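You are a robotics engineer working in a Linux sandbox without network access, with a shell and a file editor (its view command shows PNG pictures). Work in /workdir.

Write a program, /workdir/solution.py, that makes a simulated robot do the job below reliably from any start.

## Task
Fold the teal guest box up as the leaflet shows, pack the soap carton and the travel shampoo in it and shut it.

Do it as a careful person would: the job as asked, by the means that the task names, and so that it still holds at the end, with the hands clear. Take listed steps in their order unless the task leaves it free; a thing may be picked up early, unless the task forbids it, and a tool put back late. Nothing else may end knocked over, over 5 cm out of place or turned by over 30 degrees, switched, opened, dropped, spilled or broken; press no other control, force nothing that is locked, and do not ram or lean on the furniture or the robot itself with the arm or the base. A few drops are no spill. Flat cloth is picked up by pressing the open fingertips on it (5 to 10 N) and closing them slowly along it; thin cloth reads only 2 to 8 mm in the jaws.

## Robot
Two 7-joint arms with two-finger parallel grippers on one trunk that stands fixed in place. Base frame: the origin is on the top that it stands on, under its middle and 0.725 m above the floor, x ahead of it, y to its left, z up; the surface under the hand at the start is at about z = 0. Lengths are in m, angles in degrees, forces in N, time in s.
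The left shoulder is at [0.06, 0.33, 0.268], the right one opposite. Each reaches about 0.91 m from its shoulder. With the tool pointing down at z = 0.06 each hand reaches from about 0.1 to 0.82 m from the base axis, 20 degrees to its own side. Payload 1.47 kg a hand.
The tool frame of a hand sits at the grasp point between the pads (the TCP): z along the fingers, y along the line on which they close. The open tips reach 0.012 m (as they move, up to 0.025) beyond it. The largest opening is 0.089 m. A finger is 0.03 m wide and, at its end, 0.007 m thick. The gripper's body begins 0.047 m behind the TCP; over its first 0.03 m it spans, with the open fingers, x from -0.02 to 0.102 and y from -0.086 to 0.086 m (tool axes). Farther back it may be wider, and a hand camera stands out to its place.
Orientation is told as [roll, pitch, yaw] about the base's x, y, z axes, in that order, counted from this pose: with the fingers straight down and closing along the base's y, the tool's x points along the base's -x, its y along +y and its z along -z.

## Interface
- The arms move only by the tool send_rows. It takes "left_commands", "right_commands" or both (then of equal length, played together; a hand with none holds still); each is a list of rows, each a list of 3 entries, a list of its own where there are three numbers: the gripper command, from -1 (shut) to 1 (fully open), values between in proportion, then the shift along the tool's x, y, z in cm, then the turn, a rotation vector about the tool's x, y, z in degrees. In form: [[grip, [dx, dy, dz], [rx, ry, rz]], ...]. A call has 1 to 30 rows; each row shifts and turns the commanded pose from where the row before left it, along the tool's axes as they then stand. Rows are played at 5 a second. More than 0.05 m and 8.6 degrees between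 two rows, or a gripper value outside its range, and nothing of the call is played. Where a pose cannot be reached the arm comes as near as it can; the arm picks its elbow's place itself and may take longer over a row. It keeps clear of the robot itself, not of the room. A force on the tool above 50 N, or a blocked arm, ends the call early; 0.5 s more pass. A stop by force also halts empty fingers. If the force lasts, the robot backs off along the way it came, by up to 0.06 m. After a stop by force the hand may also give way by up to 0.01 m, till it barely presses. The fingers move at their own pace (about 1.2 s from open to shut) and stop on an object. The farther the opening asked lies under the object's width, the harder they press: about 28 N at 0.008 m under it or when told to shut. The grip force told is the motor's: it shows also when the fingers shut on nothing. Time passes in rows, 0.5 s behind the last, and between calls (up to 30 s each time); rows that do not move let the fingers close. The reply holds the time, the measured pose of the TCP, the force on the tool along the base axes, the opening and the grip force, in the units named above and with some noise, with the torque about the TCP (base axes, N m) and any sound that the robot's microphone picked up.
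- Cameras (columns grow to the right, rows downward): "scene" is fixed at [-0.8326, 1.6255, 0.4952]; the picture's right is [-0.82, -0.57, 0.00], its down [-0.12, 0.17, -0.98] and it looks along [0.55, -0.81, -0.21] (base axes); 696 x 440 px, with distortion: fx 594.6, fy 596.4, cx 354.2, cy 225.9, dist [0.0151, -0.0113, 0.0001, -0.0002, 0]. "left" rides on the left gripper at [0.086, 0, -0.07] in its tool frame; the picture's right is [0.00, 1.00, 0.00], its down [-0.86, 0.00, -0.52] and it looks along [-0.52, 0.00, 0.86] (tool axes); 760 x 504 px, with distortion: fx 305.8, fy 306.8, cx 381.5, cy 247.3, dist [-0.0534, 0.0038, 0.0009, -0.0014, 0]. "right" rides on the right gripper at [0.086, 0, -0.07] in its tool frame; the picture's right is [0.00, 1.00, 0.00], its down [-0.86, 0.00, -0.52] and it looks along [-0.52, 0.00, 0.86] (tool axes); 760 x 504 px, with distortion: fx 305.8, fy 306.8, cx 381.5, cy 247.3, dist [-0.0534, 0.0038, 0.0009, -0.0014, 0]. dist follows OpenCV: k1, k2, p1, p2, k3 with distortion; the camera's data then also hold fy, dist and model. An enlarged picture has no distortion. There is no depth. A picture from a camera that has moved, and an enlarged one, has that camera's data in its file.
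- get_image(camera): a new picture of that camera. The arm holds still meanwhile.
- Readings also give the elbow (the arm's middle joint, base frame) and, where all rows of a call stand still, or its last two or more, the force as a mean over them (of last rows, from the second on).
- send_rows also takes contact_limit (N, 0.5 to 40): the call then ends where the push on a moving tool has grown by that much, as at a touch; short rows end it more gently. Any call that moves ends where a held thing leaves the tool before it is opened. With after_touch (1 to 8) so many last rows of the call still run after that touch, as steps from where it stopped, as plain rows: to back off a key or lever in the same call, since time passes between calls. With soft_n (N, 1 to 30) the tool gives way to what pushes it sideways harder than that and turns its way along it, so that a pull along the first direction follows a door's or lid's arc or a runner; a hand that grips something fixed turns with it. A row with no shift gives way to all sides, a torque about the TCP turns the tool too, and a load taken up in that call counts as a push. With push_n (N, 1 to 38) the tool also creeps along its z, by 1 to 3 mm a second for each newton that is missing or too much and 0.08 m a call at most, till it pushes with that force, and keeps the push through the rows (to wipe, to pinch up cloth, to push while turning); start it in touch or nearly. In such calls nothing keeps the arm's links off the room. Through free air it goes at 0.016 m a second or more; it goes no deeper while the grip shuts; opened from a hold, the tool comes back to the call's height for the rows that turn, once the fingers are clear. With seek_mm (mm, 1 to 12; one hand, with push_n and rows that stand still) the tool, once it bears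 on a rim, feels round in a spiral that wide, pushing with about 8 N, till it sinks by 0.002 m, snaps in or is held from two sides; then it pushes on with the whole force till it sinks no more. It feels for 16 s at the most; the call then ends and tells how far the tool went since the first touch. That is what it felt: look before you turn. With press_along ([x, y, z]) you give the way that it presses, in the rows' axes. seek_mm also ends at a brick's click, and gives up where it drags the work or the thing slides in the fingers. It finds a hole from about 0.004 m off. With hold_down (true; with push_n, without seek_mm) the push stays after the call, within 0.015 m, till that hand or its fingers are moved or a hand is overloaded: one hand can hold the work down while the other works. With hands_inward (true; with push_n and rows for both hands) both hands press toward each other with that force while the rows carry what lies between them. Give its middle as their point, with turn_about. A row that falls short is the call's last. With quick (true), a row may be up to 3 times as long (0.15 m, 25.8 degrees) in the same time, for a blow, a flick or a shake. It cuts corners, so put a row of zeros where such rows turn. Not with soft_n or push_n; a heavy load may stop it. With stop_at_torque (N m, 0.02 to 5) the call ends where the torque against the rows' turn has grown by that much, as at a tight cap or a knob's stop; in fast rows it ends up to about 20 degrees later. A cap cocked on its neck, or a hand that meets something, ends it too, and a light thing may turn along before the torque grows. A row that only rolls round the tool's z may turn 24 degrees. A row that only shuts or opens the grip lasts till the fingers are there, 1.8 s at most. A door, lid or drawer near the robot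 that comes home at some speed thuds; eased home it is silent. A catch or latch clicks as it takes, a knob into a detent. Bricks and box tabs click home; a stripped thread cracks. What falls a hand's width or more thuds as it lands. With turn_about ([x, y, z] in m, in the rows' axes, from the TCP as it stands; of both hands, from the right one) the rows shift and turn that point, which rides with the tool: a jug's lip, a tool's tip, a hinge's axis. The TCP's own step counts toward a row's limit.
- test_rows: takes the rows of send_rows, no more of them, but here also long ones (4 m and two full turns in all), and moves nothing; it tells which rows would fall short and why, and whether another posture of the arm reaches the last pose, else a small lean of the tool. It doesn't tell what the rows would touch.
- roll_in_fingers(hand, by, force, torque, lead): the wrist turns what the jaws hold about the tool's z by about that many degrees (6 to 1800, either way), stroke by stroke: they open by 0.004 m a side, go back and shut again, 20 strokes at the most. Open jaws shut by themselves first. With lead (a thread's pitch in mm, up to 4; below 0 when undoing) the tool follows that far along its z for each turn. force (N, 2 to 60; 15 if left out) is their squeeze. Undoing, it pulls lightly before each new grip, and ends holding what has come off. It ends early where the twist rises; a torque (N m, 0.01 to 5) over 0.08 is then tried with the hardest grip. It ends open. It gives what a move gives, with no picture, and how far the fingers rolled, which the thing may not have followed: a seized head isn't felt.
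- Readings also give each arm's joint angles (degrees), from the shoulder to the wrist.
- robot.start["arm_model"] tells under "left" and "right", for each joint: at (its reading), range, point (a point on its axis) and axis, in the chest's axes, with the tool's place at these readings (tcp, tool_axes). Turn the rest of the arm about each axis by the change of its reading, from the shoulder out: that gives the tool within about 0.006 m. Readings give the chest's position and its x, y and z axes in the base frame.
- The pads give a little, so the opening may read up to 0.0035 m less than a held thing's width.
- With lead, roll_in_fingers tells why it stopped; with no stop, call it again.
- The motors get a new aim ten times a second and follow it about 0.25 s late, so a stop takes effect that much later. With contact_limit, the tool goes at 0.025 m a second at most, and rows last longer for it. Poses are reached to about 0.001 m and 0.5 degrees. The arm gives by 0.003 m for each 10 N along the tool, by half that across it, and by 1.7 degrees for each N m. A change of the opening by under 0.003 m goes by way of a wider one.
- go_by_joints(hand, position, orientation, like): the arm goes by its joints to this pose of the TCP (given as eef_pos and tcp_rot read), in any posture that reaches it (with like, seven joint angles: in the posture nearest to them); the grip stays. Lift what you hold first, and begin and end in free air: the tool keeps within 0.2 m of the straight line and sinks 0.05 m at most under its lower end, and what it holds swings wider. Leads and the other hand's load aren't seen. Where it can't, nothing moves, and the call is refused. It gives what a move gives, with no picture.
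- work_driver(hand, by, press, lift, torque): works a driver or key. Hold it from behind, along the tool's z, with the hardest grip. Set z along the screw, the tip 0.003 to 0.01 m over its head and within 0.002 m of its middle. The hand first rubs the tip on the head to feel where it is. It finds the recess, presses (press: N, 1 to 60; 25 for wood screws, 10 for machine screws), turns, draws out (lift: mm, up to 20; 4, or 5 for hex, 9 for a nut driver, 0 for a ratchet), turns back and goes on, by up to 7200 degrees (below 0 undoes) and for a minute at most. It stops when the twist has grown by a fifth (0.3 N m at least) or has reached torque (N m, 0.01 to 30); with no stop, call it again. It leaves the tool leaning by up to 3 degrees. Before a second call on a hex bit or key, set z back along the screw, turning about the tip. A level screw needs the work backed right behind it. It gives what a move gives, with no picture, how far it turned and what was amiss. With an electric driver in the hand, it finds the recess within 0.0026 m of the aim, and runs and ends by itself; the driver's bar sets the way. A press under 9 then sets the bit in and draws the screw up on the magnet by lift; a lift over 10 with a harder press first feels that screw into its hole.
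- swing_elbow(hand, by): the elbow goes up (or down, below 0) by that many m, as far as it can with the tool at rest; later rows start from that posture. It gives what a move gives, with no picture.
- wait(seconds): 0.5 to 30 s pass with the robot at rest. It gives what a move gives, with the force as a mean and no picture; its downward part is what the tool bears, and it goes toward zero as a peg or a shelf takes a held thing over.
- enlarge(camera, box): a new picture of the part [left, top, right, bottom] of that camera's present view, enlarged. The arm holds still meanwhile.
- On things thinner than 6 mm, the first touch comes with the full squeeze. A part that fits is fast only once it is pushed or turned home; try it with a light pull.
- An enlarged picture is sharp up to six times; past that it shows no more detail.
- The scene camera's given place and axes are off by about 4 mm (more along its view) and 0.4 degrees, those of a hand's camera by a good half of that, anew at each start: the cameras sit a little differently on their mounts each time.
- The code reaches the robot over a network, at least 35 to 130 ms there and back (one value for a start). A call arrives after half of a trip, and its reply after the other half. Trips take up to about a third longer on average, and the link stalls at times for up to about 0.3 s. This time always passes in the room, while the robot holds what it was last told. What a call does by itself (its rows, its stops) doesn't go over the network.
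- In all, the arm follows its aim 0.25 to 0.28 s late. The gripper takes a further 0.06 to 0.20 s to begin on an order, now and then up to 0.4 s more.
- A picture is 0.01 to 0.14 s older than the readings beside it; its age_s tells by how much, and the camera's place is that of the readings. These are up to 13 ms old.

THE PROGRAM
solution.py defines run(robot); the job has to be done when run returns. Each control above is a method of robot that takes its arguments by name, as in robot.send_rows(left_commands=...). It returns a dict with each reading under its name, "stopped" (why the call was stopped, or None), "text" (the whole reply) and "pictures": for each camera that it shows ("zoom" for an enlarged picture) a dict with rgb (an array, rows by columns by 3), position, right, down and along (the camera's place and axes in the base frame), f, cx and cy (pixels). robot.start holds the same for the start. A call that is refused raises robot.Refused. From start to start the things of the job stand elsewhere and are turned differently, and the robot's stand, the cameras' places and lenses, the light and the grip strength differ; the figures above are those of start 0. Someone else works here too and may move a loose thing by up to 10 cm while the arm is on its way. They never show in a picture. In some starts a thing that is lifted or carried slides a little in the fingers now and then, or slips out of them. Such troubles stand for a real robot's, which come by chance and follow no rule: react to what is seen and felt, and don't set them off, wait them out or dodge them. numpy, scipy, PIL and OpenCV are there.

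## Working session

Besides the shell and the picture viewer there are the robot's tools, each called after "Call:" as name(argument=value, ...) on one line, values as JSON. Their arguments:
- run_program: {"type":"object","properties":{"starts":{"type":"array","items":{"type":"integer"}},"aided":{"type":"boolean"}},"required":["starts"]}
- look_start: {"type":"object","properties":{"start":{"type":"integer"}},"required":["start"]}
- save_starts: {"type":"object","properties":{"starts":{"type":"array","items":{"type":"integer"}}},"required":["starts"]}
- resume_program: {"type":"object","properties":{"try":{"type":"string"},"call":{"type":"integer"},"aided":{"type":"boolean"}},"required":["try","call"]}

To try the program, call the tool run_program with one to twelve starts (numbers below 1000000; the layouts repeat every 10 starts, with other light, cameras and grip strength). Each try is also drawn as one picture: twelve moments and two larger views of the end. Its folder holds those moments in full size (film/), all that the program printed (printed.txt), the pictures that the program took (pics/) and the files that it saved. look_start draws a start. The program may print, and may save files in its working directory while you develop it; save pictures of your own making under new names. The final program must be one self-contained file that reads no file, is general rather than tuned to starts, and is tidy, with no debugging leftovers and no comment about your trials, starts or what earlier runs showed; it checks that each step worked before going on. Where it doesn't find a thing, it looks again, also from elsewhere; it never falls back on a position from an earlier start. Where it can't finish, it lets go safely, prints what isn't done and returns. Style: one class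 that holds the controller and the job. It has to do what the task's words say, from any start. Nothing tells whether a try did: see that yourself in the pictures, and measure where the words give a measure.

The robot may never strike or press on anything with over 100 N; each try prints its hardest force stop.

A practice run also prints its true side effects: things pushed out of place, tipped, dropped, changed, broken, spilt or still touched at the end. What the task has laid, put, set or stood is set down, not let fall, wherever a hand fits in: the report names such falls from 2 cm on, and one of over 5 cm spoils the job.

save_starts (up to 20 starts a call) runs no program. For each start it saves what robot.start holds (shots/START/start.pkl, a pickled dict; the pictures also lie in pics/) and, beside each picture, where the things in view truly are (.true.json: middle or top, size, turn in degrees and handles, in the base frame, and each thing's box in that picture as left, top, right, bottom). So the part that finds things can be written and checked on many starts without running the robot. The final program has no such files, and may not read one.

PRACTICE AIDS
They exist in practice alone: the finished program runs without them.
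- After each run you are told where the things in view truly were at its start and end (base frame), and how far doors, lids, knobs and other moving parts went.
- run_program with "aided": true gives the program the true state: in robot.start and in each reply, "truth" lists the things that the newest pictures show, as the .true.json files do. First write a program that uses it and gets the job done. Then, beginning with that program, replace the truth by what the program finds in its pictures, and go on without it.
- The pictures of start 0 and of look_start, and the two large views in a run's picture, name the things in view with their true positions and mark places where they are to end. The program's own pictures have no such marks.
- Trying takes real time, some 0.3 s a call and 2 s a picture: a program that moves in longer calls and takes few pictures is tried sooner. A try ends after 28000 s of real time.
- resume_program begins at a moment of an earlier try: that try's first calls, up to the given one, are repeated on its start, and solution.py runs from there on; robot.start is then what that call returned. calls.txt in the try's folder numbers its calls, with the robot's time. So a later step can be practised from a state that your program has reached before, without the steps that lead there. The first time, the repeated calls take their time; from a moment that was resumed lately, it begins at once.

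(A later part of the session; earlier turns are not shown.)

```bash
cd /workdir; ls; ls dev dev/src; wc -l dev/src/* solution.py; cat dev/e.py; ls runs | tail -15
```

```text
dev
pics
runs
shots
solution.py
start0
dev:
ang.py
base.py
build.py
cam.py
e.py
ed.py
fake.py
fw.py
kin.py
lg.sh
lib.py
lid.sh
mk.sh
off.py
p_reach.py
sheet.py
src
src_033
src_033b
src_034
src_036
src_037
src_039
src_040
src_041
src_043
src_044
src_046
src_pre41
v

dev/src:
00_head.py
10_arms.py
20_card.py
25_see.py
30_look.py
40_flat.py
50_walls.py
60_items.py
70_lid.py
80_job.py
90_dbg.py
   232 dev/src/00_head.py
   374 dev/src/10_arms.py
    51 dev/src/20_card.py
   352 dev/src/25_see.py
    66 dev/src/30_look.py
   336 dev/src/40_flat.py
   153 dev/src/50_walls.py
   157 dev/src/60_items.py
   140 dev/src/70_lid.py
    69 dev/src/80_job.py
    80 dev/src/90_dbg.py
  2019 solution.py
  4029 total
import os, re, sys, traceback
PEEK = set()
def run(robot):
    j = Job(robot)
    try: j.do()
    except Exception as e:
        j.log(traceback.format_exc()); print('CRASH', j.robot.n, repr(e))
044_start319
044_start329
046_start400
046_start401
046_start403
046_start404
046_start405
046_start407
046_start408
046_start415
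046_start417
046_start425
046_start427
046_start437
047_start4
```

```bash
cd /workdir; python3 dev/build.py dev/e.py; cat dev/src/00_head.py dev/src/10_arms.py
```

```text
2019 lines
"""Folds the teal guest box from its flat blank, packs soap and shampoo, and shuts it.

World lengths are in metres. Places on the box are in millimetres in the box's own frame:
u to its right, v towards the lid, z up, from the middle of its floor.
"""
import re
from collections import namedtuple
from contextlib import suppress
from itertools import product

import cv2
import numpy as np
from scipy.optimize import minimize
from scipy.spatial.transform import Rotation

HANDS = ("left", "right")
SIDE = {"left": 1, "right": -1}
OTHER = {"left": "right", "right": "left"}
X, Y, Z = np.eye(3)
OPEN = 0.089
FINGER = 0.03               # a finger's width
ROW_TIME = 0.2
FRONT_LIMIT = 0.37          # the blank stays behind this x: the leaflet or the table's edge is there
DRAG_FOLLOWS = 0.68         # the share of a dragging stroke that the blank follows
PRELOAD = 0.0025
FLAT_WORK, FRONT_WORK, BOX_WORK = 0.19, 0.26, 0.29      # x of the box's middle at three stages of the job
# Card springs back: how far each kind of flap is creased, where it should rest then, and the least that will do.
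Crease = namedtuple("Crease", "angle rest least")
CREASES = {"front": Crease(170, 83, 76), "front ear": Crease(168, 88, 68), "back ear": Crease(161, 85, 72),
           "inner": Crease(97, 39, 28), "wing": Crease(179, 94, 84), "tuck": Crease(103, 54, 40)}
SPRING = 0.6                # the share of any further creasing that stays
SIDE_WALL = ("outer", "rim", "inner", "front ear", "back ear")      # what a finished side wall is made of
SPRUNG = {"outer": 54, "rim": 46, "inner": 64}      # how a rolled side wall rests if its tabs have not caught
HELD = 10                   # the lid leans this far from upright while its wings are creased
CLOSING = (0.27, 0.11, 86)  # to be shut, the box stands at this x and y and is turned this far, its front to one hand
AJAR = 58                   # the lid leans this far from upright while its tuck flap is bent in
ITEMS = {"soap": (0.082, 0.052, 0.024), "shampoo": (0.103, 0.042, 0.022)}
ENOUGH_OF = {"soap": 2000, "shampoo": 260}      # pixels of its colour that place an item well
GOOD_FIT = 0.67             # the share of the box's outline that a view must bear out
ELBOW_ROOM = 0.425          # the elbows stay this near the middle: a wall may stand beside an arm
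MOST_SWING = 44             # the arm does not keep its elbow swung farther than this
# Grasps by how far the hand leans: how far from an item's middle it takes hold, and by how much it opens wider.
LEANS = {0: (0.0, 0.026), 15: (0.0, 0.026), 30: (0.02, 0.026), 42: (0.02, 0.022), 52: (0.026, 0.016), 62: (0.028, 0.016)}
MOUNT_DOUBT = (0.0025, 0.0025, 0.004, 0.005, 0.005, 0.005)   # how far (m, radians) a hand's camera may sit askew
# Where the fingertips go to look round: x, distance from the middle, z, and how far the camera is turned outward.
# The last figure is the share of an item's pixels that will do by then.
VIEWPOINTS = ((0.3, 0.16, 0.24, 0, 1), (0.29, 0.14, 0.21, 90, 1), (0.29, 0.48, 0.26, 0, 1), (0.3, 0.3, 0.3, -35, 1),
              (0.25, 0.6, 0.22, 10, 1), (0.37, 0.15, 0.33, 25, 0.35))
POLE = (np.array([0.0, 0.0, 0.1]), np.array([-0.1, 0.0, 0.7]))

# A hand's state: the point midway between the fingertips, the tool's axes, and the opening.
Pose = namedtuple("Pose", "tip axes gap")
# A hand camera's view: its place, axes and lens, and maps of what is hidden, of teal's edges and of each colour.
View = namedtuple("View", "hand place axes lens hidden slopes colours")
# Soap or shampoo as it lies: its middle, the heading of its length, and its length, width and height.
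Item = namedtuple("Item", "centre yaw size")
# A hold on an item: the hand's pose as it took it, over which end its camera is, and how far it leans.
Grip = namedtuple("Grip", "name hand grasp camera lean")

# A panel of the flat blank: what it hangs on, a point of that crease, the way out from it, its outline.
Panel = namedtuple("Panel", "parent crease out outline")
Edges = namedtuple("Edges", "outline panel point out cut")
CARD = 1.9
HALF_U, HALF_V, WALL, EAR = 90.6, 58.3, 58.3, 54.5


def draw_blank():
    def both_sides(half):
        return half + [(-u, v) for u, v in half[::-1]]

    notch = [(11 * np.cos(a), -116.6 + 11 * np.sin(a)) for a in (1.3, 0.8, 0.4, 0.0)]
    corner = [(56.2 + 22 * np.cos(a), 262 + 22 * np.sin(a)) for a in np.linspace(0, np.pi / 2, 5)]
    blank = {
        "floor": Panel(None, (0, 0), (0, 1), both_sides([(90.75, -58.5), (90.75, 58.5)])),
        "front": Panel("floor", (0, -58.5), (0, -1), both_sides(notch + [(88.5, -116.6), (88.5, -58.5)])),
        "back": Panel("floor", (0, 58.5), (0, 1), both_sides([(88.5, 58.5), (88.5, 116.5)])),
        "lid": Panel("back", (0, 116.5), (0, 1), both_sides([(82.5, 116.5), (82.5, 231.3)])),
        "tuck": Panel("lid", (0, 231.3), (0, 1), both_sides([(78.2, 231.3)] + corner)),
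    }
    ear = [(88.5, 60.5), (138, 61), (142.8, 65), (142.8, 98.9), (118, 112.8), (88.5, 114.9)]
    wing = [(82.5, 119.8), (92, 121.1), (101, 126), (110, 134), (122.8, 150.5), (132.3, 167.8), (132.3, 209), (82.5, 227)]
    for side in (1, -1):
        for name, parent, crease, outline in (
                ("front ear", "front", (88.5, -88), [(u, -v) for u, v in ear]),
                ("back ear", "back", (88.5, 88), ear),
                ("outer", "floor", (90.75, 0), [(90.75, -59.2), (148.9, -59.2), (148.9, 59.2), (90.75, 59.2)]),
                ("rim", ("outer", side), (148.9, 0), [(148.9, -57), (153.6, -56), (153.6, 56), (148.9, 57)]),
                ("inner", ("rim", side), (153.6, 0), [(153.6, -56), (210.4, -53), (210.4, 53), (153.6, 56)]),
                ("wing", "lid", (82.5, 185), wing)):
            blank[name, side] = Panel(parent, (side * crease[0], crease[1]), (side, 0),
                                      [(side * u, v) for u, v in outline][::side])
    return {name: Panel(p.parent, np.r_[p.crease, CARD / 2], np.r_[p.out, 0.0],
                        np.c_[p.outline, np.full(len(p.outline), CARD / 2)]) for name, p in blank.items()}


def map_blank():
    """A picture of the flat blank, two pixels to the mm, that holds each panel's number."""
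    numbers = np.full((1200, 1200), -1, np.int16)
    for number, outline in PANELS + [(-1, slot) for slot in SLOTS]:
        cv2.fillPoly(numbers, [np.round(16 * (2 * outline[:, :2] + 599.5)).astype(np.int32)], number, shift=4)
    return numbers


def panel_at(points):
    column, row = np.clip(np.nan_to_num(2 * points[:, :2]) + 600, 0, 1199).astype(int).T
    return BLANK_MAP[row, column]


def trace_blank():
    """Points along all outlines: the outline's and the panel's number, the way out, and whether it is a cut edge."""
    rows = []
    for index, (number, outline) in enumerate(PANELS + [(NAMES.index("floor"), slot) for slot in SLOTS]):
        for start, end in zip(outline, np.roll(outline, -1, axis=0)):
            count = int(np.ceil(np.linalg.norm(end - start) / 7))
            rows += [np.r_[index, number, start + (end - start) * share, np.cross(end - start, Z)]
                     for share in (np.arange(count) + 0.5) / max(count, 1)]
    rows = np.array(rows)
    outlines, panels, points, outs = rows[:, 0].astype(int), rows[:, 1].astype(int), rows[:, 2:5], rows[:, 5:]
    outs /= np.linalg.norm(outs, axis=1)[:, None]
    outs[panel_at(points + 1.5 * outs) == panels] *= -1
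    beyond = panel_at(points + 1.5 * outs)
    parents = np.array([NAMES.index(panel.parent or name) for name, panel in BLANK.items()])
    return Edges(outlines, panels, points, outs, (beyond < 0) | ((parents[beyond] != panels) & (parents[panels] != beyond)))


def hangs_on(name, other):
    return name is not None and (name == other or hangs_on(BLANK[name].parent, other))


BLANK = draw_blank()
NAMES = list(BLANK)
HANGS_ON = np.array([[hangs_on(name, other) for other in NAMES] for name in NAMES])
PANELS = list(enumerate(panel.outline for panel in BLANK.values()))
SLOTS = [np.array([(u * 85.2, v * 21.5, CARD / 2), (u * 89.4, v * 21.5, CARD / 2), (u * 89.4, v * 44.2, CARD / 2),
                   (u * 85.2, v * 44.2, CARD / 2)]) for u in (1, -1) for v in (1, -1)]
BLANK_MAP = map_blank()
EDGES = trace_blank()


def item_parts(name, size):
    """The corners of an item's convex parts about its middle, and whether each part has the item's colour."""
    def block(xs, ys=(-0.5, 0.5), zs=(-0.5, 0.5)):
        corners = np.array([(x, y, z) for x in xs for y in ys for z in zs]) * ITEMS[name]
        return corners if size[1] > size[2] else corners[:, [0, 2, 1]]

    if name == "soap":
        return [(block((-0.5, 0.5)), 1)]
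    cap = np.array([(x * size[0], 0.009 * cosd(a), 0.009 * sind(a)) for x in (0.33, 0.5) for a in range(0, 360, 45)])
    bands = [(np.vstack([block([x], (-0.45, 0.45), [face * z]) for x, z in ((-0.485, 0.35), (-0.385, 0.5))]), 1)
             for face in (-1, 1)]
    return [(cap, 1), (block((-0.385, 0.33)), 0), (block((-0.485, -0.385)), 0)] + bands


class Failed(Exception):
    """A step did not work and may be tried again."""


class GiveUp(Exception):
    """A step did not work, even when tried again."""


def turn(axis, degrees):
    axis = np.asarray(axis, float)
    return Rotation.from_rotvec(axis / np.linalg.norm(axis) * np.radians(degrees)).as_matrix()


def unit(vector):
    return np.asarray(vector, float) / np.linalg.norm(vector)


def heading(vector):
    return np.degrees(np.arctan2(vector[1], vector[0]))


def wrap(degrees):
    return (degrees + 180.0) % 360.0 - 180.0


def cosd(degrees):
    return np.cos(np.radians(degrees))


def sind(degrees):
    return np.sin(np.radians(degrees))


def tool(camera, fingers=-Z):
    """Tool axes with the fingers pointing along `fingers` and the camera on the side `camera`."""
    z = unit(fingers)
    x = unit(camera - z * np.dot(camera, z))
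    return np.column_stack([x, np.cross(z, x), z])


def finger_length(gap):
    """How far the fingertips reach beyond the TCP; they swing forward as they shut."""
    return np.sqrt(0.0546 ** 2 - (gap / 2 - 0.0089) ** 2) - 0.0293


def tcp_of(pose):
    return pose.tip - pose.axes[:, 2] * finger_length(pose.gap)


def lifted(pose, height):
    return pose._replace(tip=pose.tip + Z * height)


def drawn_back(pose, distance):
    return pose._replace(tip=pose.tip - pose.axes[:, 2] * distance)


def hand_outline(pose):
    """The points of a hand that stand out farthest: fingertips, knuckles, camera, plug and wrist."""
    tips, knuckles = pose.gap / 2 + 0.01, 0.052 + 0.38 * pose.gap
    points = [(0.015, tips, 0.012), (-0.015, tips, 0.012), (0.02, knuckles, -0.05), (-0.02, knuckles, -0.05),
              (0.11, 0.025, -0.08), (-0.058, 0.022, -0.1), (0.04, 0.04, -0.2), (-0.04, 0.04, -0.2)]
    return tcp_of(pose) + np.array([(x, side * y, z) for side in (1, 0, -1) for x, y, z in points]) @ pose.axes.T


def stand_off(normal):
    """How far (mm) the axis of shut fingers is from a card that they touch; `normal` is in the tool's x, y."""
    x, y = np.abs(normal)
    return CARD / 2 + max(15 * x + 4 * y, 6 * x + 12.5 * y)


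def kind(name):
    return name if isinstance(name, str) else name[0]


def springs_back_to(name, degrees):
    return CREASES[kind(name)].rest + SPRING * (degrees - CREASES[kind(name)].angle)


class Job:
    def __init__(self, robot):
        self.robot = robot
        self.reply = robot.start
        self.arm_model = robot.start["arm_model"]
        self.chest = np.array(robot.start["chest position"])
        self.aim = {hand: self.measured(hand) for hand in HANDS}
        self.room = {hand: max(ELBOW_ROOM, SIDE[hand] * self.aim[hand].tip[1]) for hand in HANDS}
        self.work_y, self.roomy_side = 0.0, 1
        for hand in HANDS:
            self.room[hand] += max(0.0, self.crowding(hand, self.joints(hand))[0])
        self.centre, self.axes = None, None
        self.folds, self.last_seen = dict.fromkeys(BLANK, 0.0), dict.fromkeys(BLANK, 0.0)
        self.mounts = {hand: np.zeros(6) for hand in HANDS}
        self.crease_angles = {name: CREASES[kind(name)].angle for name in BLANK if kind(name) in CREASES}
        self.lost, self.unsure = {"box", *ITEMS}, True
        self.items, self.packed, self.held, self.grips_tried = {}, {}, None, []
        self.holder, self.clicks, self.rolled, self.locked = None, 0, {}, []
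        self.dbg_init()  #dbg

    # ------------------------------------------------------------------ readings

    def measured(self, hand, gap=None):
        gap = self.width(hand) if gap is None else gap
        axes = Rotation.from_euler("xyz", self.reply[hand + "_tcp_rot"], degrees=True).as_matrix() @ tool(-X)
        return Pose(np.array(self.reply[hand + "_eef_pos"]) + axes[:, 2] * finger_length(gap), axes, gap)

    def width(self, hand):
        return float(np.clip(self.reply[hand + "_gripper_width"], 0.0, OPEN))

    def force(self, hand):
        return np.array(self.reply[hand + "_ft_force"])

    def joints(self, hand):
        return np.array(self.reply[hand + "_joint angles"], float)

    def off_aim(self, hand):
        return np.linalg.norm(self.measured(hand, self.aim[hand].gap).tip - self.aim[hand].tip)

    def listen(self, reply):
        """Counts the clicks that a reply tells of, and passes it on."""
        self.clicks += sum(line.count("click") for line in reply["text"].splitlines() if "heard" in line)
        return reply

    def resync(self, hand):
        """After a touch the commanded pose is known only roughly, till the next move by joints."""
        self.aim[hand] = self.measured(hand, self.aim[hand].gap)

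    # ------------------------------------------------------------------ the arms' postures

    def roomy(self, hand):
        return self.room[hand] > 0.55

    def shoulder(self, hand):
        return self.chest + self.arm_model[hand]["point"][0]

    def chain(self, hand, joints):
        """TCP, tool axes, and a point and the direction of each joint's axis."""
        model = self.arm_model[hand]
        own_axes = np.array(model["axis"]) / np.linalg.norm(model["axis"], axis=1)[:, None]
        steps = Rotation.from_rotvec(own_axes * np.radians(joints - np.array(model["at"]))[:, None]).as_matrix()
        frame, origin, points, axes = np.eye(3), self.chest, [], []
        for point, axis, step in zip(np.array(model["point"]), own_axes, steps):
            points.append(origin + frame @ point)
            axes.append(frame @ axis)
            origin, frame = origin + frame @ (point - step @ point), frame @ step
        return origin + frame @ model["tcp"], frame @ np.array(model["tool_axes"]).T, np.array(points), np.array(axes)

    def crowding(self, hand, joints):
        """By how much (m) the arm reaches towards a wall, the camera pole or a joint's end."""
        tcp, _, points, axes = self.chain(hand, joints)
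        room = max(self.room[hand], SIDE[hand] * tcp[1])
        across = abs(axes[3][1])
        elbow = SIDE[hand] * points[3][1] + 0.1 * across + 0.05 * np.sqrt(1.0 - min(across, 1.0) ** 2)
< truncated lines 308-357 >
...      for aside in offsets:
                joints = self.solve(hand, joints, poses[0], 6, aside)
                if abs(joints[2]) > 90:
                    joints = joints * [1, -1, 1, 1, 1, 1, 1] + [180, 0, 180, 0, 0, 0, 0]
                joints[::2] = wrap(joints[::2])
                found.append((self.worst_crowding(hand, joints, poses), joints))
                if found[-1][0] < -0.005:
                    return found[-1]
        return min(found, key=lambda option: option[0])

    # ------------------------------------------------------------------ moving

    @staticmethod
    def row(last, pose):
        shift = 100 * last.axes.T @ (tcp_of(pose) - tcp_of(last))
        twist = Rotation.from_matrix(last.axes.T @ pose.axes).as_rotvec(degrees=True)
        return [float(np.clip(2 * pose.gap / OPEN - 1, -1, 1)), shift.tolist(), twist.tolist()]

    def play(self, paths, resumes=4, **options):
        """Plays {hand: [Pose, ...]}, a row for each pose. Returns why it stopped, or None.

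        It goes on after a stop that is no obstacle: card leaving the fingers, or a jolt on the holding hand.
        """
        count = max(len(path) for path in paths.values())
        paths = {hand: list(path) + [path[-1]] * (count - len(path)) for hand, path in paths.items()}
        if self.holder in paths:
            self.holder = None
        for first in range(0, count, 30):
            commands = {}
            for hand, path in paths.items():
                poses = [self.aim[hand]] + path[first:first + 30]
                commands[hand + "_commands"] = [self.row(*pair) for pair in zip(poses, poses[1:])]
                self.aim[hand] = poses[-1]
            self.reply = self.listen(self.robot.send_rows(**commands, **options))
            self.dbg_row(paths, options)  #dbg
            stopped = self.reply["stopped"]
            if not stopped:
                continue
            jolted, at_row = f"({self.holder} hand)" in stopped, re.search(r"row (\d+)", stopped)
            if resumes and at_row and (jolted or "left the tool" in stopped):
                row = first + int(at_row[1]) - 1
                self.aim.update({hand: self.measured(hand, path[row].gap) for hand, path in paths.items()})
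                if jolted:
                    self.resync(self.holder)
                    self.press_on(self.holder)
                return self.play({hand: self.line(self.aim[hand], [path[row]], 0.04) + path[row + 1:]
                                  for hand, path in paths.items()}, resumes - 1, **options)
            for hand in paths:
                self.resync(hand)
            return stopped
        return None

    @staticmethod
    def line(start, goals, speed=0.2, spin=40.0):
        """Rows along straight lines from `start` through the poses `goals`."""
        path = []
        for goal in goals:
            twist = Rotation.from_matrix(start.axes.T @ goal.axes).as_rotvec()
            angle = np.linalg.norm(twist)
            length = np.linalg.norm(goal.tip - start.tip)
            swing = length + 0.025 * angle + abs(finger_length(goal.gap) - finger_length(start.gap))
            time = max(length / speed, swing / 0.24, np.degrees(angle) / spin, abs(goal.gap - start.gap) / 0.07)
            count = max(1, int(np.ceil(time / ROW_TIME - 1e-6)))
            for share in np.arange(1, count + 1) / count:
                path.append(Pose(start.tip + (goal.tip - start.tip) * share,
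                                 start.axes @ Rotation.from_rotvec(twist * share).as_matrix(),
                                 start.gap + (goal.gap - start.gap) * share))
            start = goal
        return path

    def move(self, hand, *goals, speed=0.2, spin=40.0, **options):
        return self.play({hand: self.line(self.aim[hand], goals, speed, spin)}, **options)

    def shifted(self, hand, by):
        return self.aim[hand]._replace(tip=self.aim[hand].tip + by)

    def set_gap(self, hand, gap):
        """Opens or shuts the fingers with their tips staying at their height."""
        goal = self.aim[hand]._replace(gap=gap)
        return self.play({hand: self.line(self.aim[hand], [goal]) + [goal] * 2})

    def rise(self, hand, height):
        """Lifts the fingertips straight up to at least `height`."""
        if self.aim[hand].tip[2] < height - 0.002:
            self.move(hand, self.shifted(hand, Z * (height - self.aim[hand].tip[2])))
        self.true_up(hand)

    def true_up(self, hand):
        """In free air: takes out what touches and rows that fell short have left of an error."""
        twist = Rotation.from_matrix(self.aim[hand].axes.T @ self.measured(hand).axes).magnitude()
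        if self.off_aim(hand) + 0.05 * twist > 0.0018:
            self.by_joints(hand, self.aim[hand], self.joints(hand))

    def at_arms_length(self, hand, pose, least):
        outward = (pose.tip - self.shoulder(hand)) * [1, 1, 0]
        return pose._replace(tip=pose.tip + unit(outward) * max(0.0, least - np.linalg.norm(outward)))

    def level_path(self, hand, goal):
        """Rows to `goal` that pass round the arm's own base and turn the wrist the way it can go."""
        start, shoulder = self.aim[hand], self.shoulder(hand)
        wrist = [self.wrist_angle(hand, pose) for pose in (start, goal)]
        bearing = [heading(pose.tip - shoulder) for pose in (start, goal)]
        reach = [np.linalg.norm((pose.tip - shoulder)[:2]) for pose in (start, goal)]
        yaw = wrist[1] - wrist[0] + bearing[1] - bearing[0]
        lean = Rotation.from_matrix(start.axes.T @ turn(Z, -yaw) @ goal.axes).as_rotvec()
        stages = []
        for share in np.linspace(0, 1, 2 + int(max(abs(yaw), 3 * abs(bearing[1] - bearing[0])) / 40))[1:]:
            axes = turn(Z, yaw * share) @ start.axes @ Rotation.from_rotvec(lean * share).as_matrix()
            stage = Pose(start.tip + (goal.tip - start.tip) * share, axes, goal.gap)
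            stages.append(self.at_arms_length(hand, stage, min(0.26, *reach)))
        return self.line(start._replace(gap=goal.gap), stages)

    def by_joints(self, hand, pose, posture):
        """Goes to the pose in the posture nearest to `posture`. False if the arm finds no way."""
        orientation = Rotation.from_matrix(pose.axes @ tool(-X).T).as_euler("xyz", degrees=True)
        try:
            self.reply = self.listen(self.robot.go_by_joints(hand=hand, position=tcp_of(pose).tolist(),
                                                             orientation=orientation.tolist(), like=posture.tolist()))
        except self.robot.Refused:
            self.log('   <refused', hand, pose.tip, str(__import__('sys').exc_info()[1])[:200])  #dbg
            return False
        self.aim[hand], self.holder = pose, None if self.holder == hand else self.holder
        self.dbg_row({hand: [pose]}, {"joints": posture.round()})  #dbg
        return True

    def joint_route(self, hand, across, posture):
        """Stations on or above the rows `across`, with postures, between which the arm sags and swings out least."""
        routes, now = [], self.joints(hand)
        allowed = max(0.0, *(self.crowding(hand, joints).max() for joints in (now, posture)))
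        for count, anew, reach in ((1, False, 0.265), (2, False, 0.265), (2, True, 0.265), (3, False, 0.265), (3, True, 0.265),
                                   (2, True, 0.33), (3, True, 0.33), (5, False, 0.265), (5, True, 0.265), (5, True, 0.31)):
            stations = [self.at_arms_length(hand, lifted(across[max(len(across) * k // count - 1, 0)], 0.01), reach)
                        for k in range(1, count)]
            if reach > 0.3 and any(np.linalg.norm(pose.tip - self.aim[OTHER[hand]].tip) < 0.2 for pose in stations):
                continue
            postures = [self.best_posture(hand, [station])[1] if anew else
                        self.solve(hand, now + (posture - now) * (k + 1) / count, station, 6)
                        for k, station in enumerate(stations)] + [posture]
            passed = [first + share * (second - first) for first, second in zip([now] + postures, postures)
                      for share in (0.25, 0.5, 0.75, 1.0)]
            lowest = min(self.chain(hand, joints)[0][2] for joints in passed)
            sag = min(tcp_of(self.aim[hand])[2], tcp_of(across[-1])[2]) - lowest
            trouble = max(sag - 0.008, max(self.crowding(hand, joints).max() for joints in passed) - allowed - 0.006)
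            routes.append((max(trouble, 0.0) + 0.001 * count, sag, list(zip(stations + across[-1:], postures))))
            if trouble < 0.002:
                break
        self.log('   <route', hand, [round(float(route[0]), 3) for route in routes])  #dbg
        return min(routes, key=lambda route: route[0])[1:]

    def travel(self, hand, goal, height, then=()):
        """Up to `height`, across, and down to `goal`, in a posture that also suits the poses `then`."""
        self.rise(hand, height)
        above = goal._replace(tip=np.r_[goal.tip[:2], max(height, goal.tip[2])])
        across = self.level_path(hand, above)
        down = self.line(above, [goal]) if above.tip[2] > goal.tip[2] else []
        last = then[-1] if then else goal
        ahead = down + self.line(goal, [*then, last._replace(tip=np.r_[last.tip[:2], max(height, 0.1, last.tip[2])])])
        if self.worst_crowding(hand, self.joints(hand), across + ahead) < 0.002:
            stopped = self.play({hand: across + down})
        else:
            if abs(self.aim[hand].gap - goal.gap) > 0.001:
                self.play({hand: self.line(self.aim[hand], [self.aim[hand]._replace(gap=goal.gap)])})
            posture = self.best_posture(hand, [above] + ahead)[1]
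            sag, route = self.joint_route(hand, across, posture)
            if sag > 0.02 and height < 0.15:
                return self.travel(hand, goal, height + max(sag, 0.04), then)
            arrived = [self.by_joints(hand, *station) for station in route][-1]
            if not arrived:
                detour = Pose(np.array([0.29, SIDE[hand] * 0.3, max(0.2, height)]), tool(X), goal.gap)
                self.by_joints(hand, detour, self.best_posture(hand, [detour])[1])
                if not any(self.by_joints(hand, pose, posture) for pose in (above, lifted(above, 0.06), lifted(above, 0.14))):
                    raise Failed(f"the {hand} arm finds no way")
            stopped = self.reply["stopped"] or (self.move(hand, goal) if self.aim[hand].tip[2] > goal.tip[2] + 1e-4 else None)
        if not stopped and 0.004 < self.off_aim(hand) < 0.015:
            self.true_up(hand)
        if stopped or self.off_aim(hand) > 0.006:
            self.resync(hand)
            raise Failed(f"the {hand} arm did not get where it was sent")

    def reachable(self, hand, pose):
        """Asks the robot whether some posture of the arm reaches the pose."""
        text = self.robot.test_rows(**{hand + "_commands": [self.row(self.aim[hand], pose)]})["text"]
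        self.log('   <test', hand, pose.tip.round(3), text[:260])  #dbg
        return "fall short" not in text or "another posture" in text

    def park(self, hand, y=0.25):
        side = SIDE[hand]
        camera = side * Y if y < 0.3 else X
        self.travel(hand, Pose(np.array([0.29, side * y, 0.12]), tool(camera), self.aim[hand].gap), 0.1)

    def touch_down(self, hand, floor=-0.003, speed=0.015):
        """Lowers the hand gently till it touches, but no lower than `floor`. True at a touch."""
        last = self.aim[hand]
        stopped = self.move(hand, self.shifted(hand, Z * (floor - last.tip[2])), speed=speed, contact_limit=3)
        self.aim[hand] = last._replace(tip=np.r_[last.tip[:2], self.aim[hand].tip[2]])
        return bool(stopped)

    def press_against(self, hand, direction, most, force=6.0):
        """Steps along the table till an edge pushes back with `force`. False if none does within `most`."""
        gone, table = 0.0, self.measured(hand).tip[2]
        while gone < most:
            bearing, risen = max(self.force(hand)[2], 0.0), self.measured(hand).tip[2] - table
            missing = force + np.dot(self.force(hand), direction) + 0.5 * bearing
            if missing < 0 and risen < 0.0006:
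                return True
            step = np.clip(missing * 0.0004, 0.0006 * (missing > 0), 0.0025)
            sink = min(risen, 0.001) if risen >= 0.0006 else -0.0003 * max(bearing - 3.5, 0.0)
            self.play({hand: [self.shifted(hand, direction * step - Z * sink)] * 3})
            gone += max(step, 0.001)
        return missing < 2

    def hold_down(self, hand, point, axes):
        """Pins the card to the table with shut fingers; the push stays till the hand is moved."""
        low = Pose(point + Z * 0.008, axes, 0.0)
        self.travel(hand, lifted(low, 0.082), 0.09, then=[low])
        posture = self.solve(hand, self.joints(hand), low, 6)
        if abs(posture[1]) < 15 and abs(posture[2]) > 60:       # so near the shoulder's singularity the arm trembles
            self.by_joints(hand, self.aim[hand], self.solve(hand, self.joints(hand), self.aim[hand], 8, 0.15))
        self.move(hand, low)
        self.touch_down(hand)
        self.press_on(hand)

    def press_on(self, hand):
        self.move(hand, self.shifted(hand, -Z * 0.0003 * max(12 - self.force(hand)[2], 0)), speed=0.008)
        for _ in range(3):
            if not self.play({hand: [self.aim[hand]] * 5}, push_n=18, hold_down=True):
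                break
        self.resync(hand)
        self.holder = hand

    def ease(self, hand, points):
        """How far (m) points lie inside the part of the table where an upright hand works easily."""
        points = np.asarray(points)[..., :2]
        own, other = (np.linalg.norm(points - self.shoulder(h)[:2], axis=-1) for h in (hand, OTHER[hand]))
        nearest = 0.22 if self.roomy(hand) else 0.25
        return np.minimum.reduce([own - nearest, 0.6 - own, other - 0.22, np.linalg.norm(points, axis=-1) - 0.14,
                                  points[..., 0] - 0.11, 0.33 - points[..., 0]])

    def body_clearance(self, pose):
        """How far (m) a hand stays from the arms' bases and the camera pole, and before the gap between them."""
        outline, wrist = hand_outline(pose), drawn_back(pose, 0.25).tip
        bases = [np.linalg.norm((outline - self.shoulder(hand))[:, :2], axis=1).min() - 0.08 for hand in HANDS]
        pole = np.linalg.norm(outline[:, :2] - [0.005, 0.0], axis=1).min() - 0.058
        return min(*bases, pole, max(wrist[0] + 0.02, abs(wrist[1]) - 0.45))

    def make_room(self, hand, *points):
        """Parks the other hand if it is near the way of this one to the points."""
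        other, tip = OTHER[hand], self.aim[OTHER[hand]].tip
        needed, most = max(SIDE[other] * point[1] for point in points) + 0.17, 0.5 if self.roomy(other) else 0.345
        if tip[0] > 0.1 and SIDE[other] * tip[1] < min(needed, most - 0.005):
            self.park(other, 0.25 if needed < 0.25 else np.clip(needed + 0.04, 0.345, most))
```

```bash
cd /workdir; cat dev/src/60_items.py dev/src/80_job.py dev/src/90_dbg.py
```

```text
    # ------------------------------------------------------------------ soap and shampoo

    def item_grasp(self, name, camera, lean):
        """A grasp across an item's width with the camera over one end, the hand leaning towards an end."""
        centre, yaw, (_, width, height) = self.items[name]
        along, (offset, slack) = turn(Z, yaw) @ X, LEANS[abs(lean)]
        tip = centre + along * offset * np.sign(lean)
        tip[2] = (0.011 if lean == 0 else 0.003 + FINGER / 2 * abs(sind(lean))) + max(height - 0.024, 0.0) / 2
        return Pose(tip, turn(np.cross(Z, along), lean) @ tool(camera * along), width + slack)

    def easiest_grasp(self, name):
        """The hand, and the camera's end and the lean as `item_grasp` takes them."""
        across = {hand: np.linalg.norm((self.items[name].centre - self.shoulder(hand))[:2]) for hand in HANDS}
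        ways, plans = [], []
        for hand, camera, lean in product(HANDS, (1, -1), {side * lean for lean in LEANS for side in (1, -1)}):
            grasp = self.item_grasp(name, camera, lean)
            failures = sum(hand == tried.hand and np.allclose(grasp.tip, tried.grasp.tip, atol=0.01)
                           and np.allclose(grasp.axes, tried.grasp.axes, atol=0.12) for tried in self.grips_tried)
            effort = abs(lean) + 100 * across[hand] + max(abs(self.wrist_angle(hand, grasp)) - 120, 0) / 10 - 0.1 * camera
            ways.append((failures, effort, hand, camera, lean))
        for failures, _, hand, camera, lean in sorted(ways):
            grasp = self.item_grasp(name, camera, lean)
            poses = [drawn_back(grasp, 0.08), grasp]
            merit = min(0.7 - across[hand], *map(self.body_clearance, poses))
            if merit > -0.015:
                merit = min(merit, 0.004 - self.best_posture(hand, poses)[0])
            else:
                merit -= 1
            if merit > -0.03:
                self.make_room(hand, grasp.tip)
                merit -= 0.5 * (not all(self.reachable(hand, pose) for pose in poses))
            self.log('   <way', name, hand, camera, lean, failures, round(merit, 3))  #dbg
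            plans.append((merit - 0.02 * failures, hand, camera, lean))
            if plans[-1][0] > 0:
                break
        return max(plans)[1:]

    def pick(self, name):
        """Lifts an item. Returns the grip on it."""
        self.lost.add(name)
        hand, camera, lean = self.easiest_grasp(name)
        grasp, width = self.item_grasp(name, camera, lean), self.items[name].size[1]
        self.log('   <pick', name, hand, camera, lean)  #dbg
        self.grips_tried.append(Grip(name, hand, grasp, camera, lean))
        self.make_room(hand, grasp.tip)
        self.travel(hand, drawn_back(grasp, 0.08), 0.1, then=[grasp])
        self.check_item(hand, name)
        grasp = self.item_grasp(name, camera, lean)
        self.move(hand, drawn_back(grasp, 0.045), speed=0.08)
        touched = self.move(hand, grasp, speed=0.025, contact_limit=10)
        if np.linalg.norm(self.measured(hand, grasp.gap).tip - grasp.tip) > 0.006:
            raise Failed(f"a finger came down on the {name}" if touched else f"the {hand} hand does not reach the {name}")
        self.set_gap(hand, width - 0.01)
        if not width - 0.005 < self.width(hand) < width + 0.005:
            self.set_gap(hand, grasp.gap)
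            raise Failed(f"the fingers did not take the {name} squarely")
        self.held, self.grips_tried = Grip(name, hand, grasp, camera, lean), []
        self.move(hand, lifted(drawn_back(self.aim[hand], 0.04), 0.01), speed=0.1)
        self.check_held()
        return self.held

    def check_held(self):
        name = self.held.name
        if self.width(self.held.hand) < self.items[name].size[1] - 0.007:
            self.held = None
            raise Failed(f"the {name} has slipped from the fingers")

    def bring_over(self, pose, height):
        """Carries the held item at `height` to above where the hand's pose is `pose`."""
        hand = self.held.hand
        pose = pose._replace(gap=self.aim[hand].gap)
        self.make_room(hand, pose.tip)
        self.travel(hand, lifted(pose, height - pose.tip[2]), height, then=[pose])
        self.check_held()

    def release(self):
        """Opens the fingers, rises, and looks where the item has come to lie."""
        (name, hand, _, camera, _), self.held = self.held, None
        tip, axes, _ = self.aim[hand]
        self.items[name] = self.items[name]._replace(centre=tip, yaw=heading(camera * axes[:, 0]))
        self.set_gap(hand, self.items[name].size[1] + 0.006)
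        self.rise(hand, 0.1)
        view = self.view(hand)
        self.look(view)
        if not self.find_item([view], name):
            raise Failed(f"the {name} is not to be seen where it was put")
        self.lost.discard(name)

    def put_aside(self):
        """Sets the held item down beside the work place, where nothing else lies."""
        name, hand, grasp = self.held[:3]
        taken = [(corner, 0.07) for corner in self.centre + self.corners() @ self.axes.T]
        taken += [(spot, 0.09) for spot in self.flat_spots()]
        taken += [(self.items[other].centre, 0.14) for other in ITEMS if other != name]
        plans = []
        for y in np.arange(0.345, max(0.35, self.room[hand] - 0.1), 0.06):
            for bearing in (90, -90, 50, -50):
                x = 0.06 + np.sqrt(max(0.23 ** 2 - (y - 0.33) ** 2, 0.0)) - 0.015 * cosd(bearing)
                place = np.array([x, SIDE[hand] * y, grasp.tip[2]])
                pose = Pose(place, turn(Z, bearing - heading(grasp.axes[:, 0])) @ grasp.axes, grasp.gap)
                free = min(np.linalg.norm((place - spot)[:2]) - margin for spot, margin in taken)
                crowding = self.best_posture(hand, [lifted(pose, 0.05), pose, lifted(pose, 0.09)])[0]
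                twist = abs(self.wrist_angle(hand, pose) - self.wrist_angle(hand, grasp))
                plans.append((min(free, 0.0) - max(crowding, 0.0) - 0.02 * y - 0.005 * cosd(bearing) - 3e-5 * twist, pose))
        self.bring_over(max(plans, key=lambda plan: plan[0])[1], max(0.06, self.aim[hand].tip[2]))
        self.touch_down(hand, floor=grasp.tip[2] - 0.004, speed=0.025)
        self.release()

    def out_of_the_way(self, name):
        centre = self.items[name].centre
        return abs(centre[1]) > 0.325 and panel_at(1000 * (centre[None] - self.centre) @ self.axes)[0] < 0

    def clear_place(self):
        def move_away(name):
            self.pick(name)
            self.put_aside()

        for name in ITEMS:
            self.repeat(lambda: move_away(name), lambda: self.out_of_the_way(name), f"the {name} could not be put aside", 7)

    def place_in_box(self, name):
        """How far (mm) an item lies to the right of the box's middle, or None if it is not inside."""
        u, v, _ = 1000 * self.axes.T @ (self.items[name].centre - self.centre)
        return u if abs(u) < 70 and abs(v) < 40 else None

    def put_in_box(self):
        """Lowers the held item into the free half of the box, lengthwise between the front and the back wall."""
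        name, hand, grasp, camera, _ = self.held
        side = -np.sign(sum(self.packed.values())) or SIDE[hand]

        def over(height, slid=0.0):
            place = self.at(side * (55 - 500 * self.items[name].size[1]), 1.5 + 1000 * slid, 1000 * height)
            return Pose(place, tool(-self.axes[:, 1]), self.aim[hand].gap)

        lowest = grasp.tip[2] + CARD / 1000
        self.bring_over(over(lowest), lowest + 0.077)
        view = self.view(hand)
        self.look(view)
        self.move(hand, over(lowest + 0.07, self.slid_in_fingers(view, name, camera)), speed=0.05)
        self.touch_down(hand, floor=lowest - 0.004, speed=0.025)
        self.check_held()
        if self.measured(hand).tip[2] > lowest + 0.03:
            raise Failed(f"the {name} met the box's rim")
        self.release()

    def pack(self):
        def pack_one(name):
            if self.pick(name).lean:
                self.put_aside()
            else:
                self.put_in_box()

        for name in ITEMS:
            self.repeat(lambda: pack_one(name), lambda: self.place_in_box(name) is not None,
                        f"the {name} could not be packed", tries=9)
            self.packed[name] = self.place_in_box(name)

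    # ------------------------------------------------------------------ the job

    def repeat(self, action, done, trouble, tries=3):
        """Does `action` till `done()` holds. After each mishap the hands let go and all is looked at anew."""
        for tries_left in range(tries, -1, -1):
            try:
                if self.unsure:
                    self.hands_off()
                    self.survey()
                    self.unsure = False
                if done():
                    return
                if tries_left:
                    action()
            except (Failed, self.robot.Refused) as mishap:
                print(f"Looking again: {mishap}.")
                self.log('   <%d> MISHAP' % self.robot.n, mishap)  #dbg
                self.lost.add("box")
                self.unsure = True
        raise GiveUp(trouble)

    def hands_off(self):
        """Sets down or lets go of whatever the hands hold, and lifts them clear."""
        if self.held:
            with suppress(Failed):
                self.check_held()
                self.put_aside()
        if self.held:
            self.touch_down(self.held.hand, floor=0.004, speed=0.025)
            with suppress(Failed):
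                self.release()
        for hand in HANDS:
            self.resync(hand)
            if 0.0008 < self.width(hand) < 0.01:
                self.set_gap(hand, 0.035)
        for hand in HANDS:
            self.rise(hand, self.clear_height())
        apart = self.aim["left"].tip - self.aim["right"].tip
        if np.linalg.norm(apart) < 0.2:
            self.play({hand: self.line(self.aim[hand], [self.shifted(hand, SIDE[hand] * 0.04 * unit(apart * [1, 1, 0]))])
                       for hand in HANDS})

    def find_things(self):
        """Finds all things, and chooses the work place: an arm has room as far out as it stood or a thing lies."""
        self.repeat(self.survey, lambda: not self.lost, "the hands cannot look round")
        for hand in HANDS:
            self.room[hand] = max(self.room[hand], *(SIDE[hand] * item.centre[1] + 0.05 for item in self.items.values()))
        self.work_y = 0.025 * sum(SIDE[hand] for hand in HANDS if self.roomy(hand))
        self.roomy_side = 1 if self.work_y >= 0 else -1

    def do(self):
        steps = [("find the box, the soap and the shampoo", self.find_things),
                 ("clear the work place", self.clear_place),
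                 ("crease the front wall", self.crease_front_wall),
                 ("crease the front ears", self.crease_front_ears),
                 ("crease the back ears and the side walls", self.crease_side_flaps),
                 ("set up and lock the walls", self.set_up_walls),
                 ("pack the soap and the shampoo", self.pack),
                 ("crease the lid's flaps", self.prepare_lid),
                 ("shut the lid", self.close_box)]
        try:
            while steps:
                steps[0][1]()
                self.log('   <%d> DONE' % self.robot.n, steps[0][0])  #dbg
                steps.pop(0)
            print("The box is folded, packed and shut.")
        except GiveUp as trouble:
            print(f"Stopped: {trouble}. Not done: {'; '.join(what for what, _ in steps)}.")
        self.hands_off()
    # ---- dev only
    def dbg_init(self):
        import time, pickle
        np.set_printoptions(precision=4, suppress=True, linewidth=200)
        self.t0 = time.time(); self.shots = []; self.truth = {}; self.verbose = True
        self.scene = self.robot.start.get('pictures', {}).get('scene'); self.press = ''; self.fresh = set()
        job = self
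        class Count:
            def __init__(s, r): s.r = r; s.start = r.start; s.Refused = r.Refused; s.n = 0
            def __getattr__(s, k):
                f = getattr(s.r, k)
                def g(**kw):
                    s.n += 1; r = f(**kw); job.note(r)
                    if k == 'get_image' and not FAKE: job.save_look(r, kw['camera'])
                    return r
                return g
        self.robot = Count(self.robot); self.note(self.robot.start)
    def note(self, r):
        for t in r.get('truth', []): self.truth[t['name'].replace('teal guest box ', '')] = t
        if 'clock' not in r: return
        for l in r.get('text', '').split('\n'):
            if l.startswith('hardest press') and l != self.press: self.press = l; print('!!!!', l)
    def dbg_row(self, paths, options):
        import time, sys
        f = sys._getframe(1); names = []
        while f and len(names) < 3:
            if f.f_code.co_name not in ('play', 'move', '<lambda>', 'run'): names.append(f.f_code.co_name)
            f = f.f_back
            if f and f.f_code.co_name == 'run': break
        for h in paths:
            m = self.measured(h, self.aim[h].gap); e = 1000 * (m.tip - self.aim[h].tip)
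            ea = np.degrees(np.linalg.norm(Rotation.from_matrix(m.axes.T @ self.aim[h].axes).as_rotvec()))
            loc = '' if self.centre is None else np.round(1000 * self.axes.T @ (m.tip - self.centre), 1)
            c = self.crowding(h, self.joints(h))
            o = OTHER[h]; fo = self.force(o); fo = f" O={fo.round().astype(int)}" if len(paths) == 1 and np.linalg.norm(fo) > 2.5 else ''
            self.log(f"[{self.robot.n} {self.reply['clock']:.0f}s] {'<'.join(names)} {h[0]} p={m.tip.round(3)} b={loc} e={e.round(1)}/{ea:.0f} F={self.reply[h+'_ft_force']} w={1000*self.width(h):.1f}" + fo
                  + (f" CROWD{c.argmax()}={c.max():.3f}" if c.max() > 0.004 and c.argmax() < 9 else '') + f" j={self.joints(h).round().astype(int)}" , (self.reply['stopped'] or '').replace('the force on the tool changed by as much as was asked', 'touch').split(';')[0].split('(the read')[0][11:90],
                  *[l for l in self.reply['text'].split('\n') if any(w in l for w in ('sound', 'short', 'heard', 'click'))])
    def log(self, *a):
        t = ' '.join(str(x) for x in a)
        with open('log.txt', 'a') as f: f.write(t + '\n')
        if '<test' not in t and ('blocked' in t or 'short' in t or 'its limit' in t or 'click' in t): print(t[:50], t[-70:])
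    def true_state(self):
        K = self.truth; t = K['teal guest box']
        names = {'front wall': 'front', 'back wall': 'back', 'lid': 'lid', 'tuck flap': 'tuck'}
        for w, s in (('left', -1), ('right', 1)):
            for a, b in (('front ear',) * 2, ('back ear',) * 2, ('outer wall', 'outer'), ('wall top', 'rim'), ('inner wall', 'inner'), ('lid wing', 'wing')): names[w + ' ' + a] = (b, s)
        return t, {k: K[n]['now'] for n, k in names.items() if n in self.fresh and n in K}
    def dbg_state(self, tag):
        nm = lambda k: k[:2].upper() if isinstance(k, str) else ''.join(w[0] for w in k[0].split()) + '+-'[k[1] < 0]
        if self.centre is None: return self.log(f'   ({self.robot.n}) {tag} no box')
        if 'teal guest box' not in self.truth:
            return self.log(f'   ({self.robot.n}) {tag} at {self.place().round(3)}', ' '.join(f'{nm(k)}={v:.0f}' for k, v in self.folds.items() if abs(v) > 3), self.lost or '')
        t, F = self.true_state(); e = 1000 * self.axes.T @ (self.centre - t['centre'])
        its = [f"{k}:{(1000 * (v.centre - self.truth[n]['centre']))[:2].round().astype(int)}" for k, n in (('soap', 'soap carton'), ('shampoo', 'travel shampoo')) for v in [self.items.get(k)] if v and n in self.fresh and n in self.truth and tag == 'survey']
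        self.log(f"   ({self.robot.n}) {tag} err {e[0]:.1f} {e[1]:.1f} {wrap(self.place()[2] - t['yaw']):.1f}", ' '.join(f'{nm(k)}{self.folds[k] - v:+.0f}' for k, v in F.items() if abs(self.folds[k] - v) > 4.5), *its, self.lost or '')
    def dbg_look(self, found, n, in_view):
        self.dbg_state(f"{'ok' if found >= max(18, GOOD_FIT * n) else 'REJ'} {found}/{n}({in_view})")
    def peek(self, tag, cam):
        if PEEK and tag in PEEK: self.listen(self.robot.get_image(camera=cam))
    def save_look(self, r, cam):
        import pickle, os, sys
        f = sys._getframe(2); tag = f.f_locals['tag'] if f.f_code.co_name == 'peek' else ''
        while not tag or tag.endswith('<'):
            f = f.f_back; n = f.f_code.co_name
            if n in ('confirm', '<listcomp>'): continue
            tag += n + '<' * (n in ('check_box', 'check_item', 'overview'))
        c = dict(r['pictures'][cam]); rgb = c.pop('rgb'); self.fresh = {t['name'].replace('teal guest box ', '') for t in r.get('truth', [])}
        os.makedirs('looks', exist_ok=True)
        cv2.imwrite(f'looks/{self.robot.n:03d}.png', rgb[..., ::-1], [cv2.IMWRITE_PNG_COMPRESSION, 1])
        pickle.dump(dict(tag=tag, hand=cam, cam=c, truth=r.get('truth'), known=dict(self.truth), centre=self.centre, axes=self.axes, folds=dict(self.folds), last_seen=dict(self.last_seen), mounts=dict(self.mounts),
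                         locked=list(self.locked), items={k: tuple(v) for k, v in self.items.items()}, poses={h: tuple(self.measured(h)) for h in HANDS}, joints={h: self.joints(h) for h in HANDS}), open(f'looks/{self.robot.n:03d}.pkl', 'wb'))
        self.angles(r, tag)
    def angles(self, r, tag=''):
        o = []
        for t in sorted(r.get('truth', []), key=lambda t: t['name']):
            n = t['name'].split()
            if 'now' in t and abs(t['now']) > 1.5: o.append(''.join(w[0] for w in n[3:]).upper() + ('g' if n[-1] == 'wing' else '') + f"={t['now']:.0f}")
            if t['name'] == 'teal guest box': o.insert(0, f"box={t['centre']} yaw={t['yaw']} tilt={t['tilt']}")
        self.log(f'   <{self.robot.n}> {tag}:', ' '.join(o))
```

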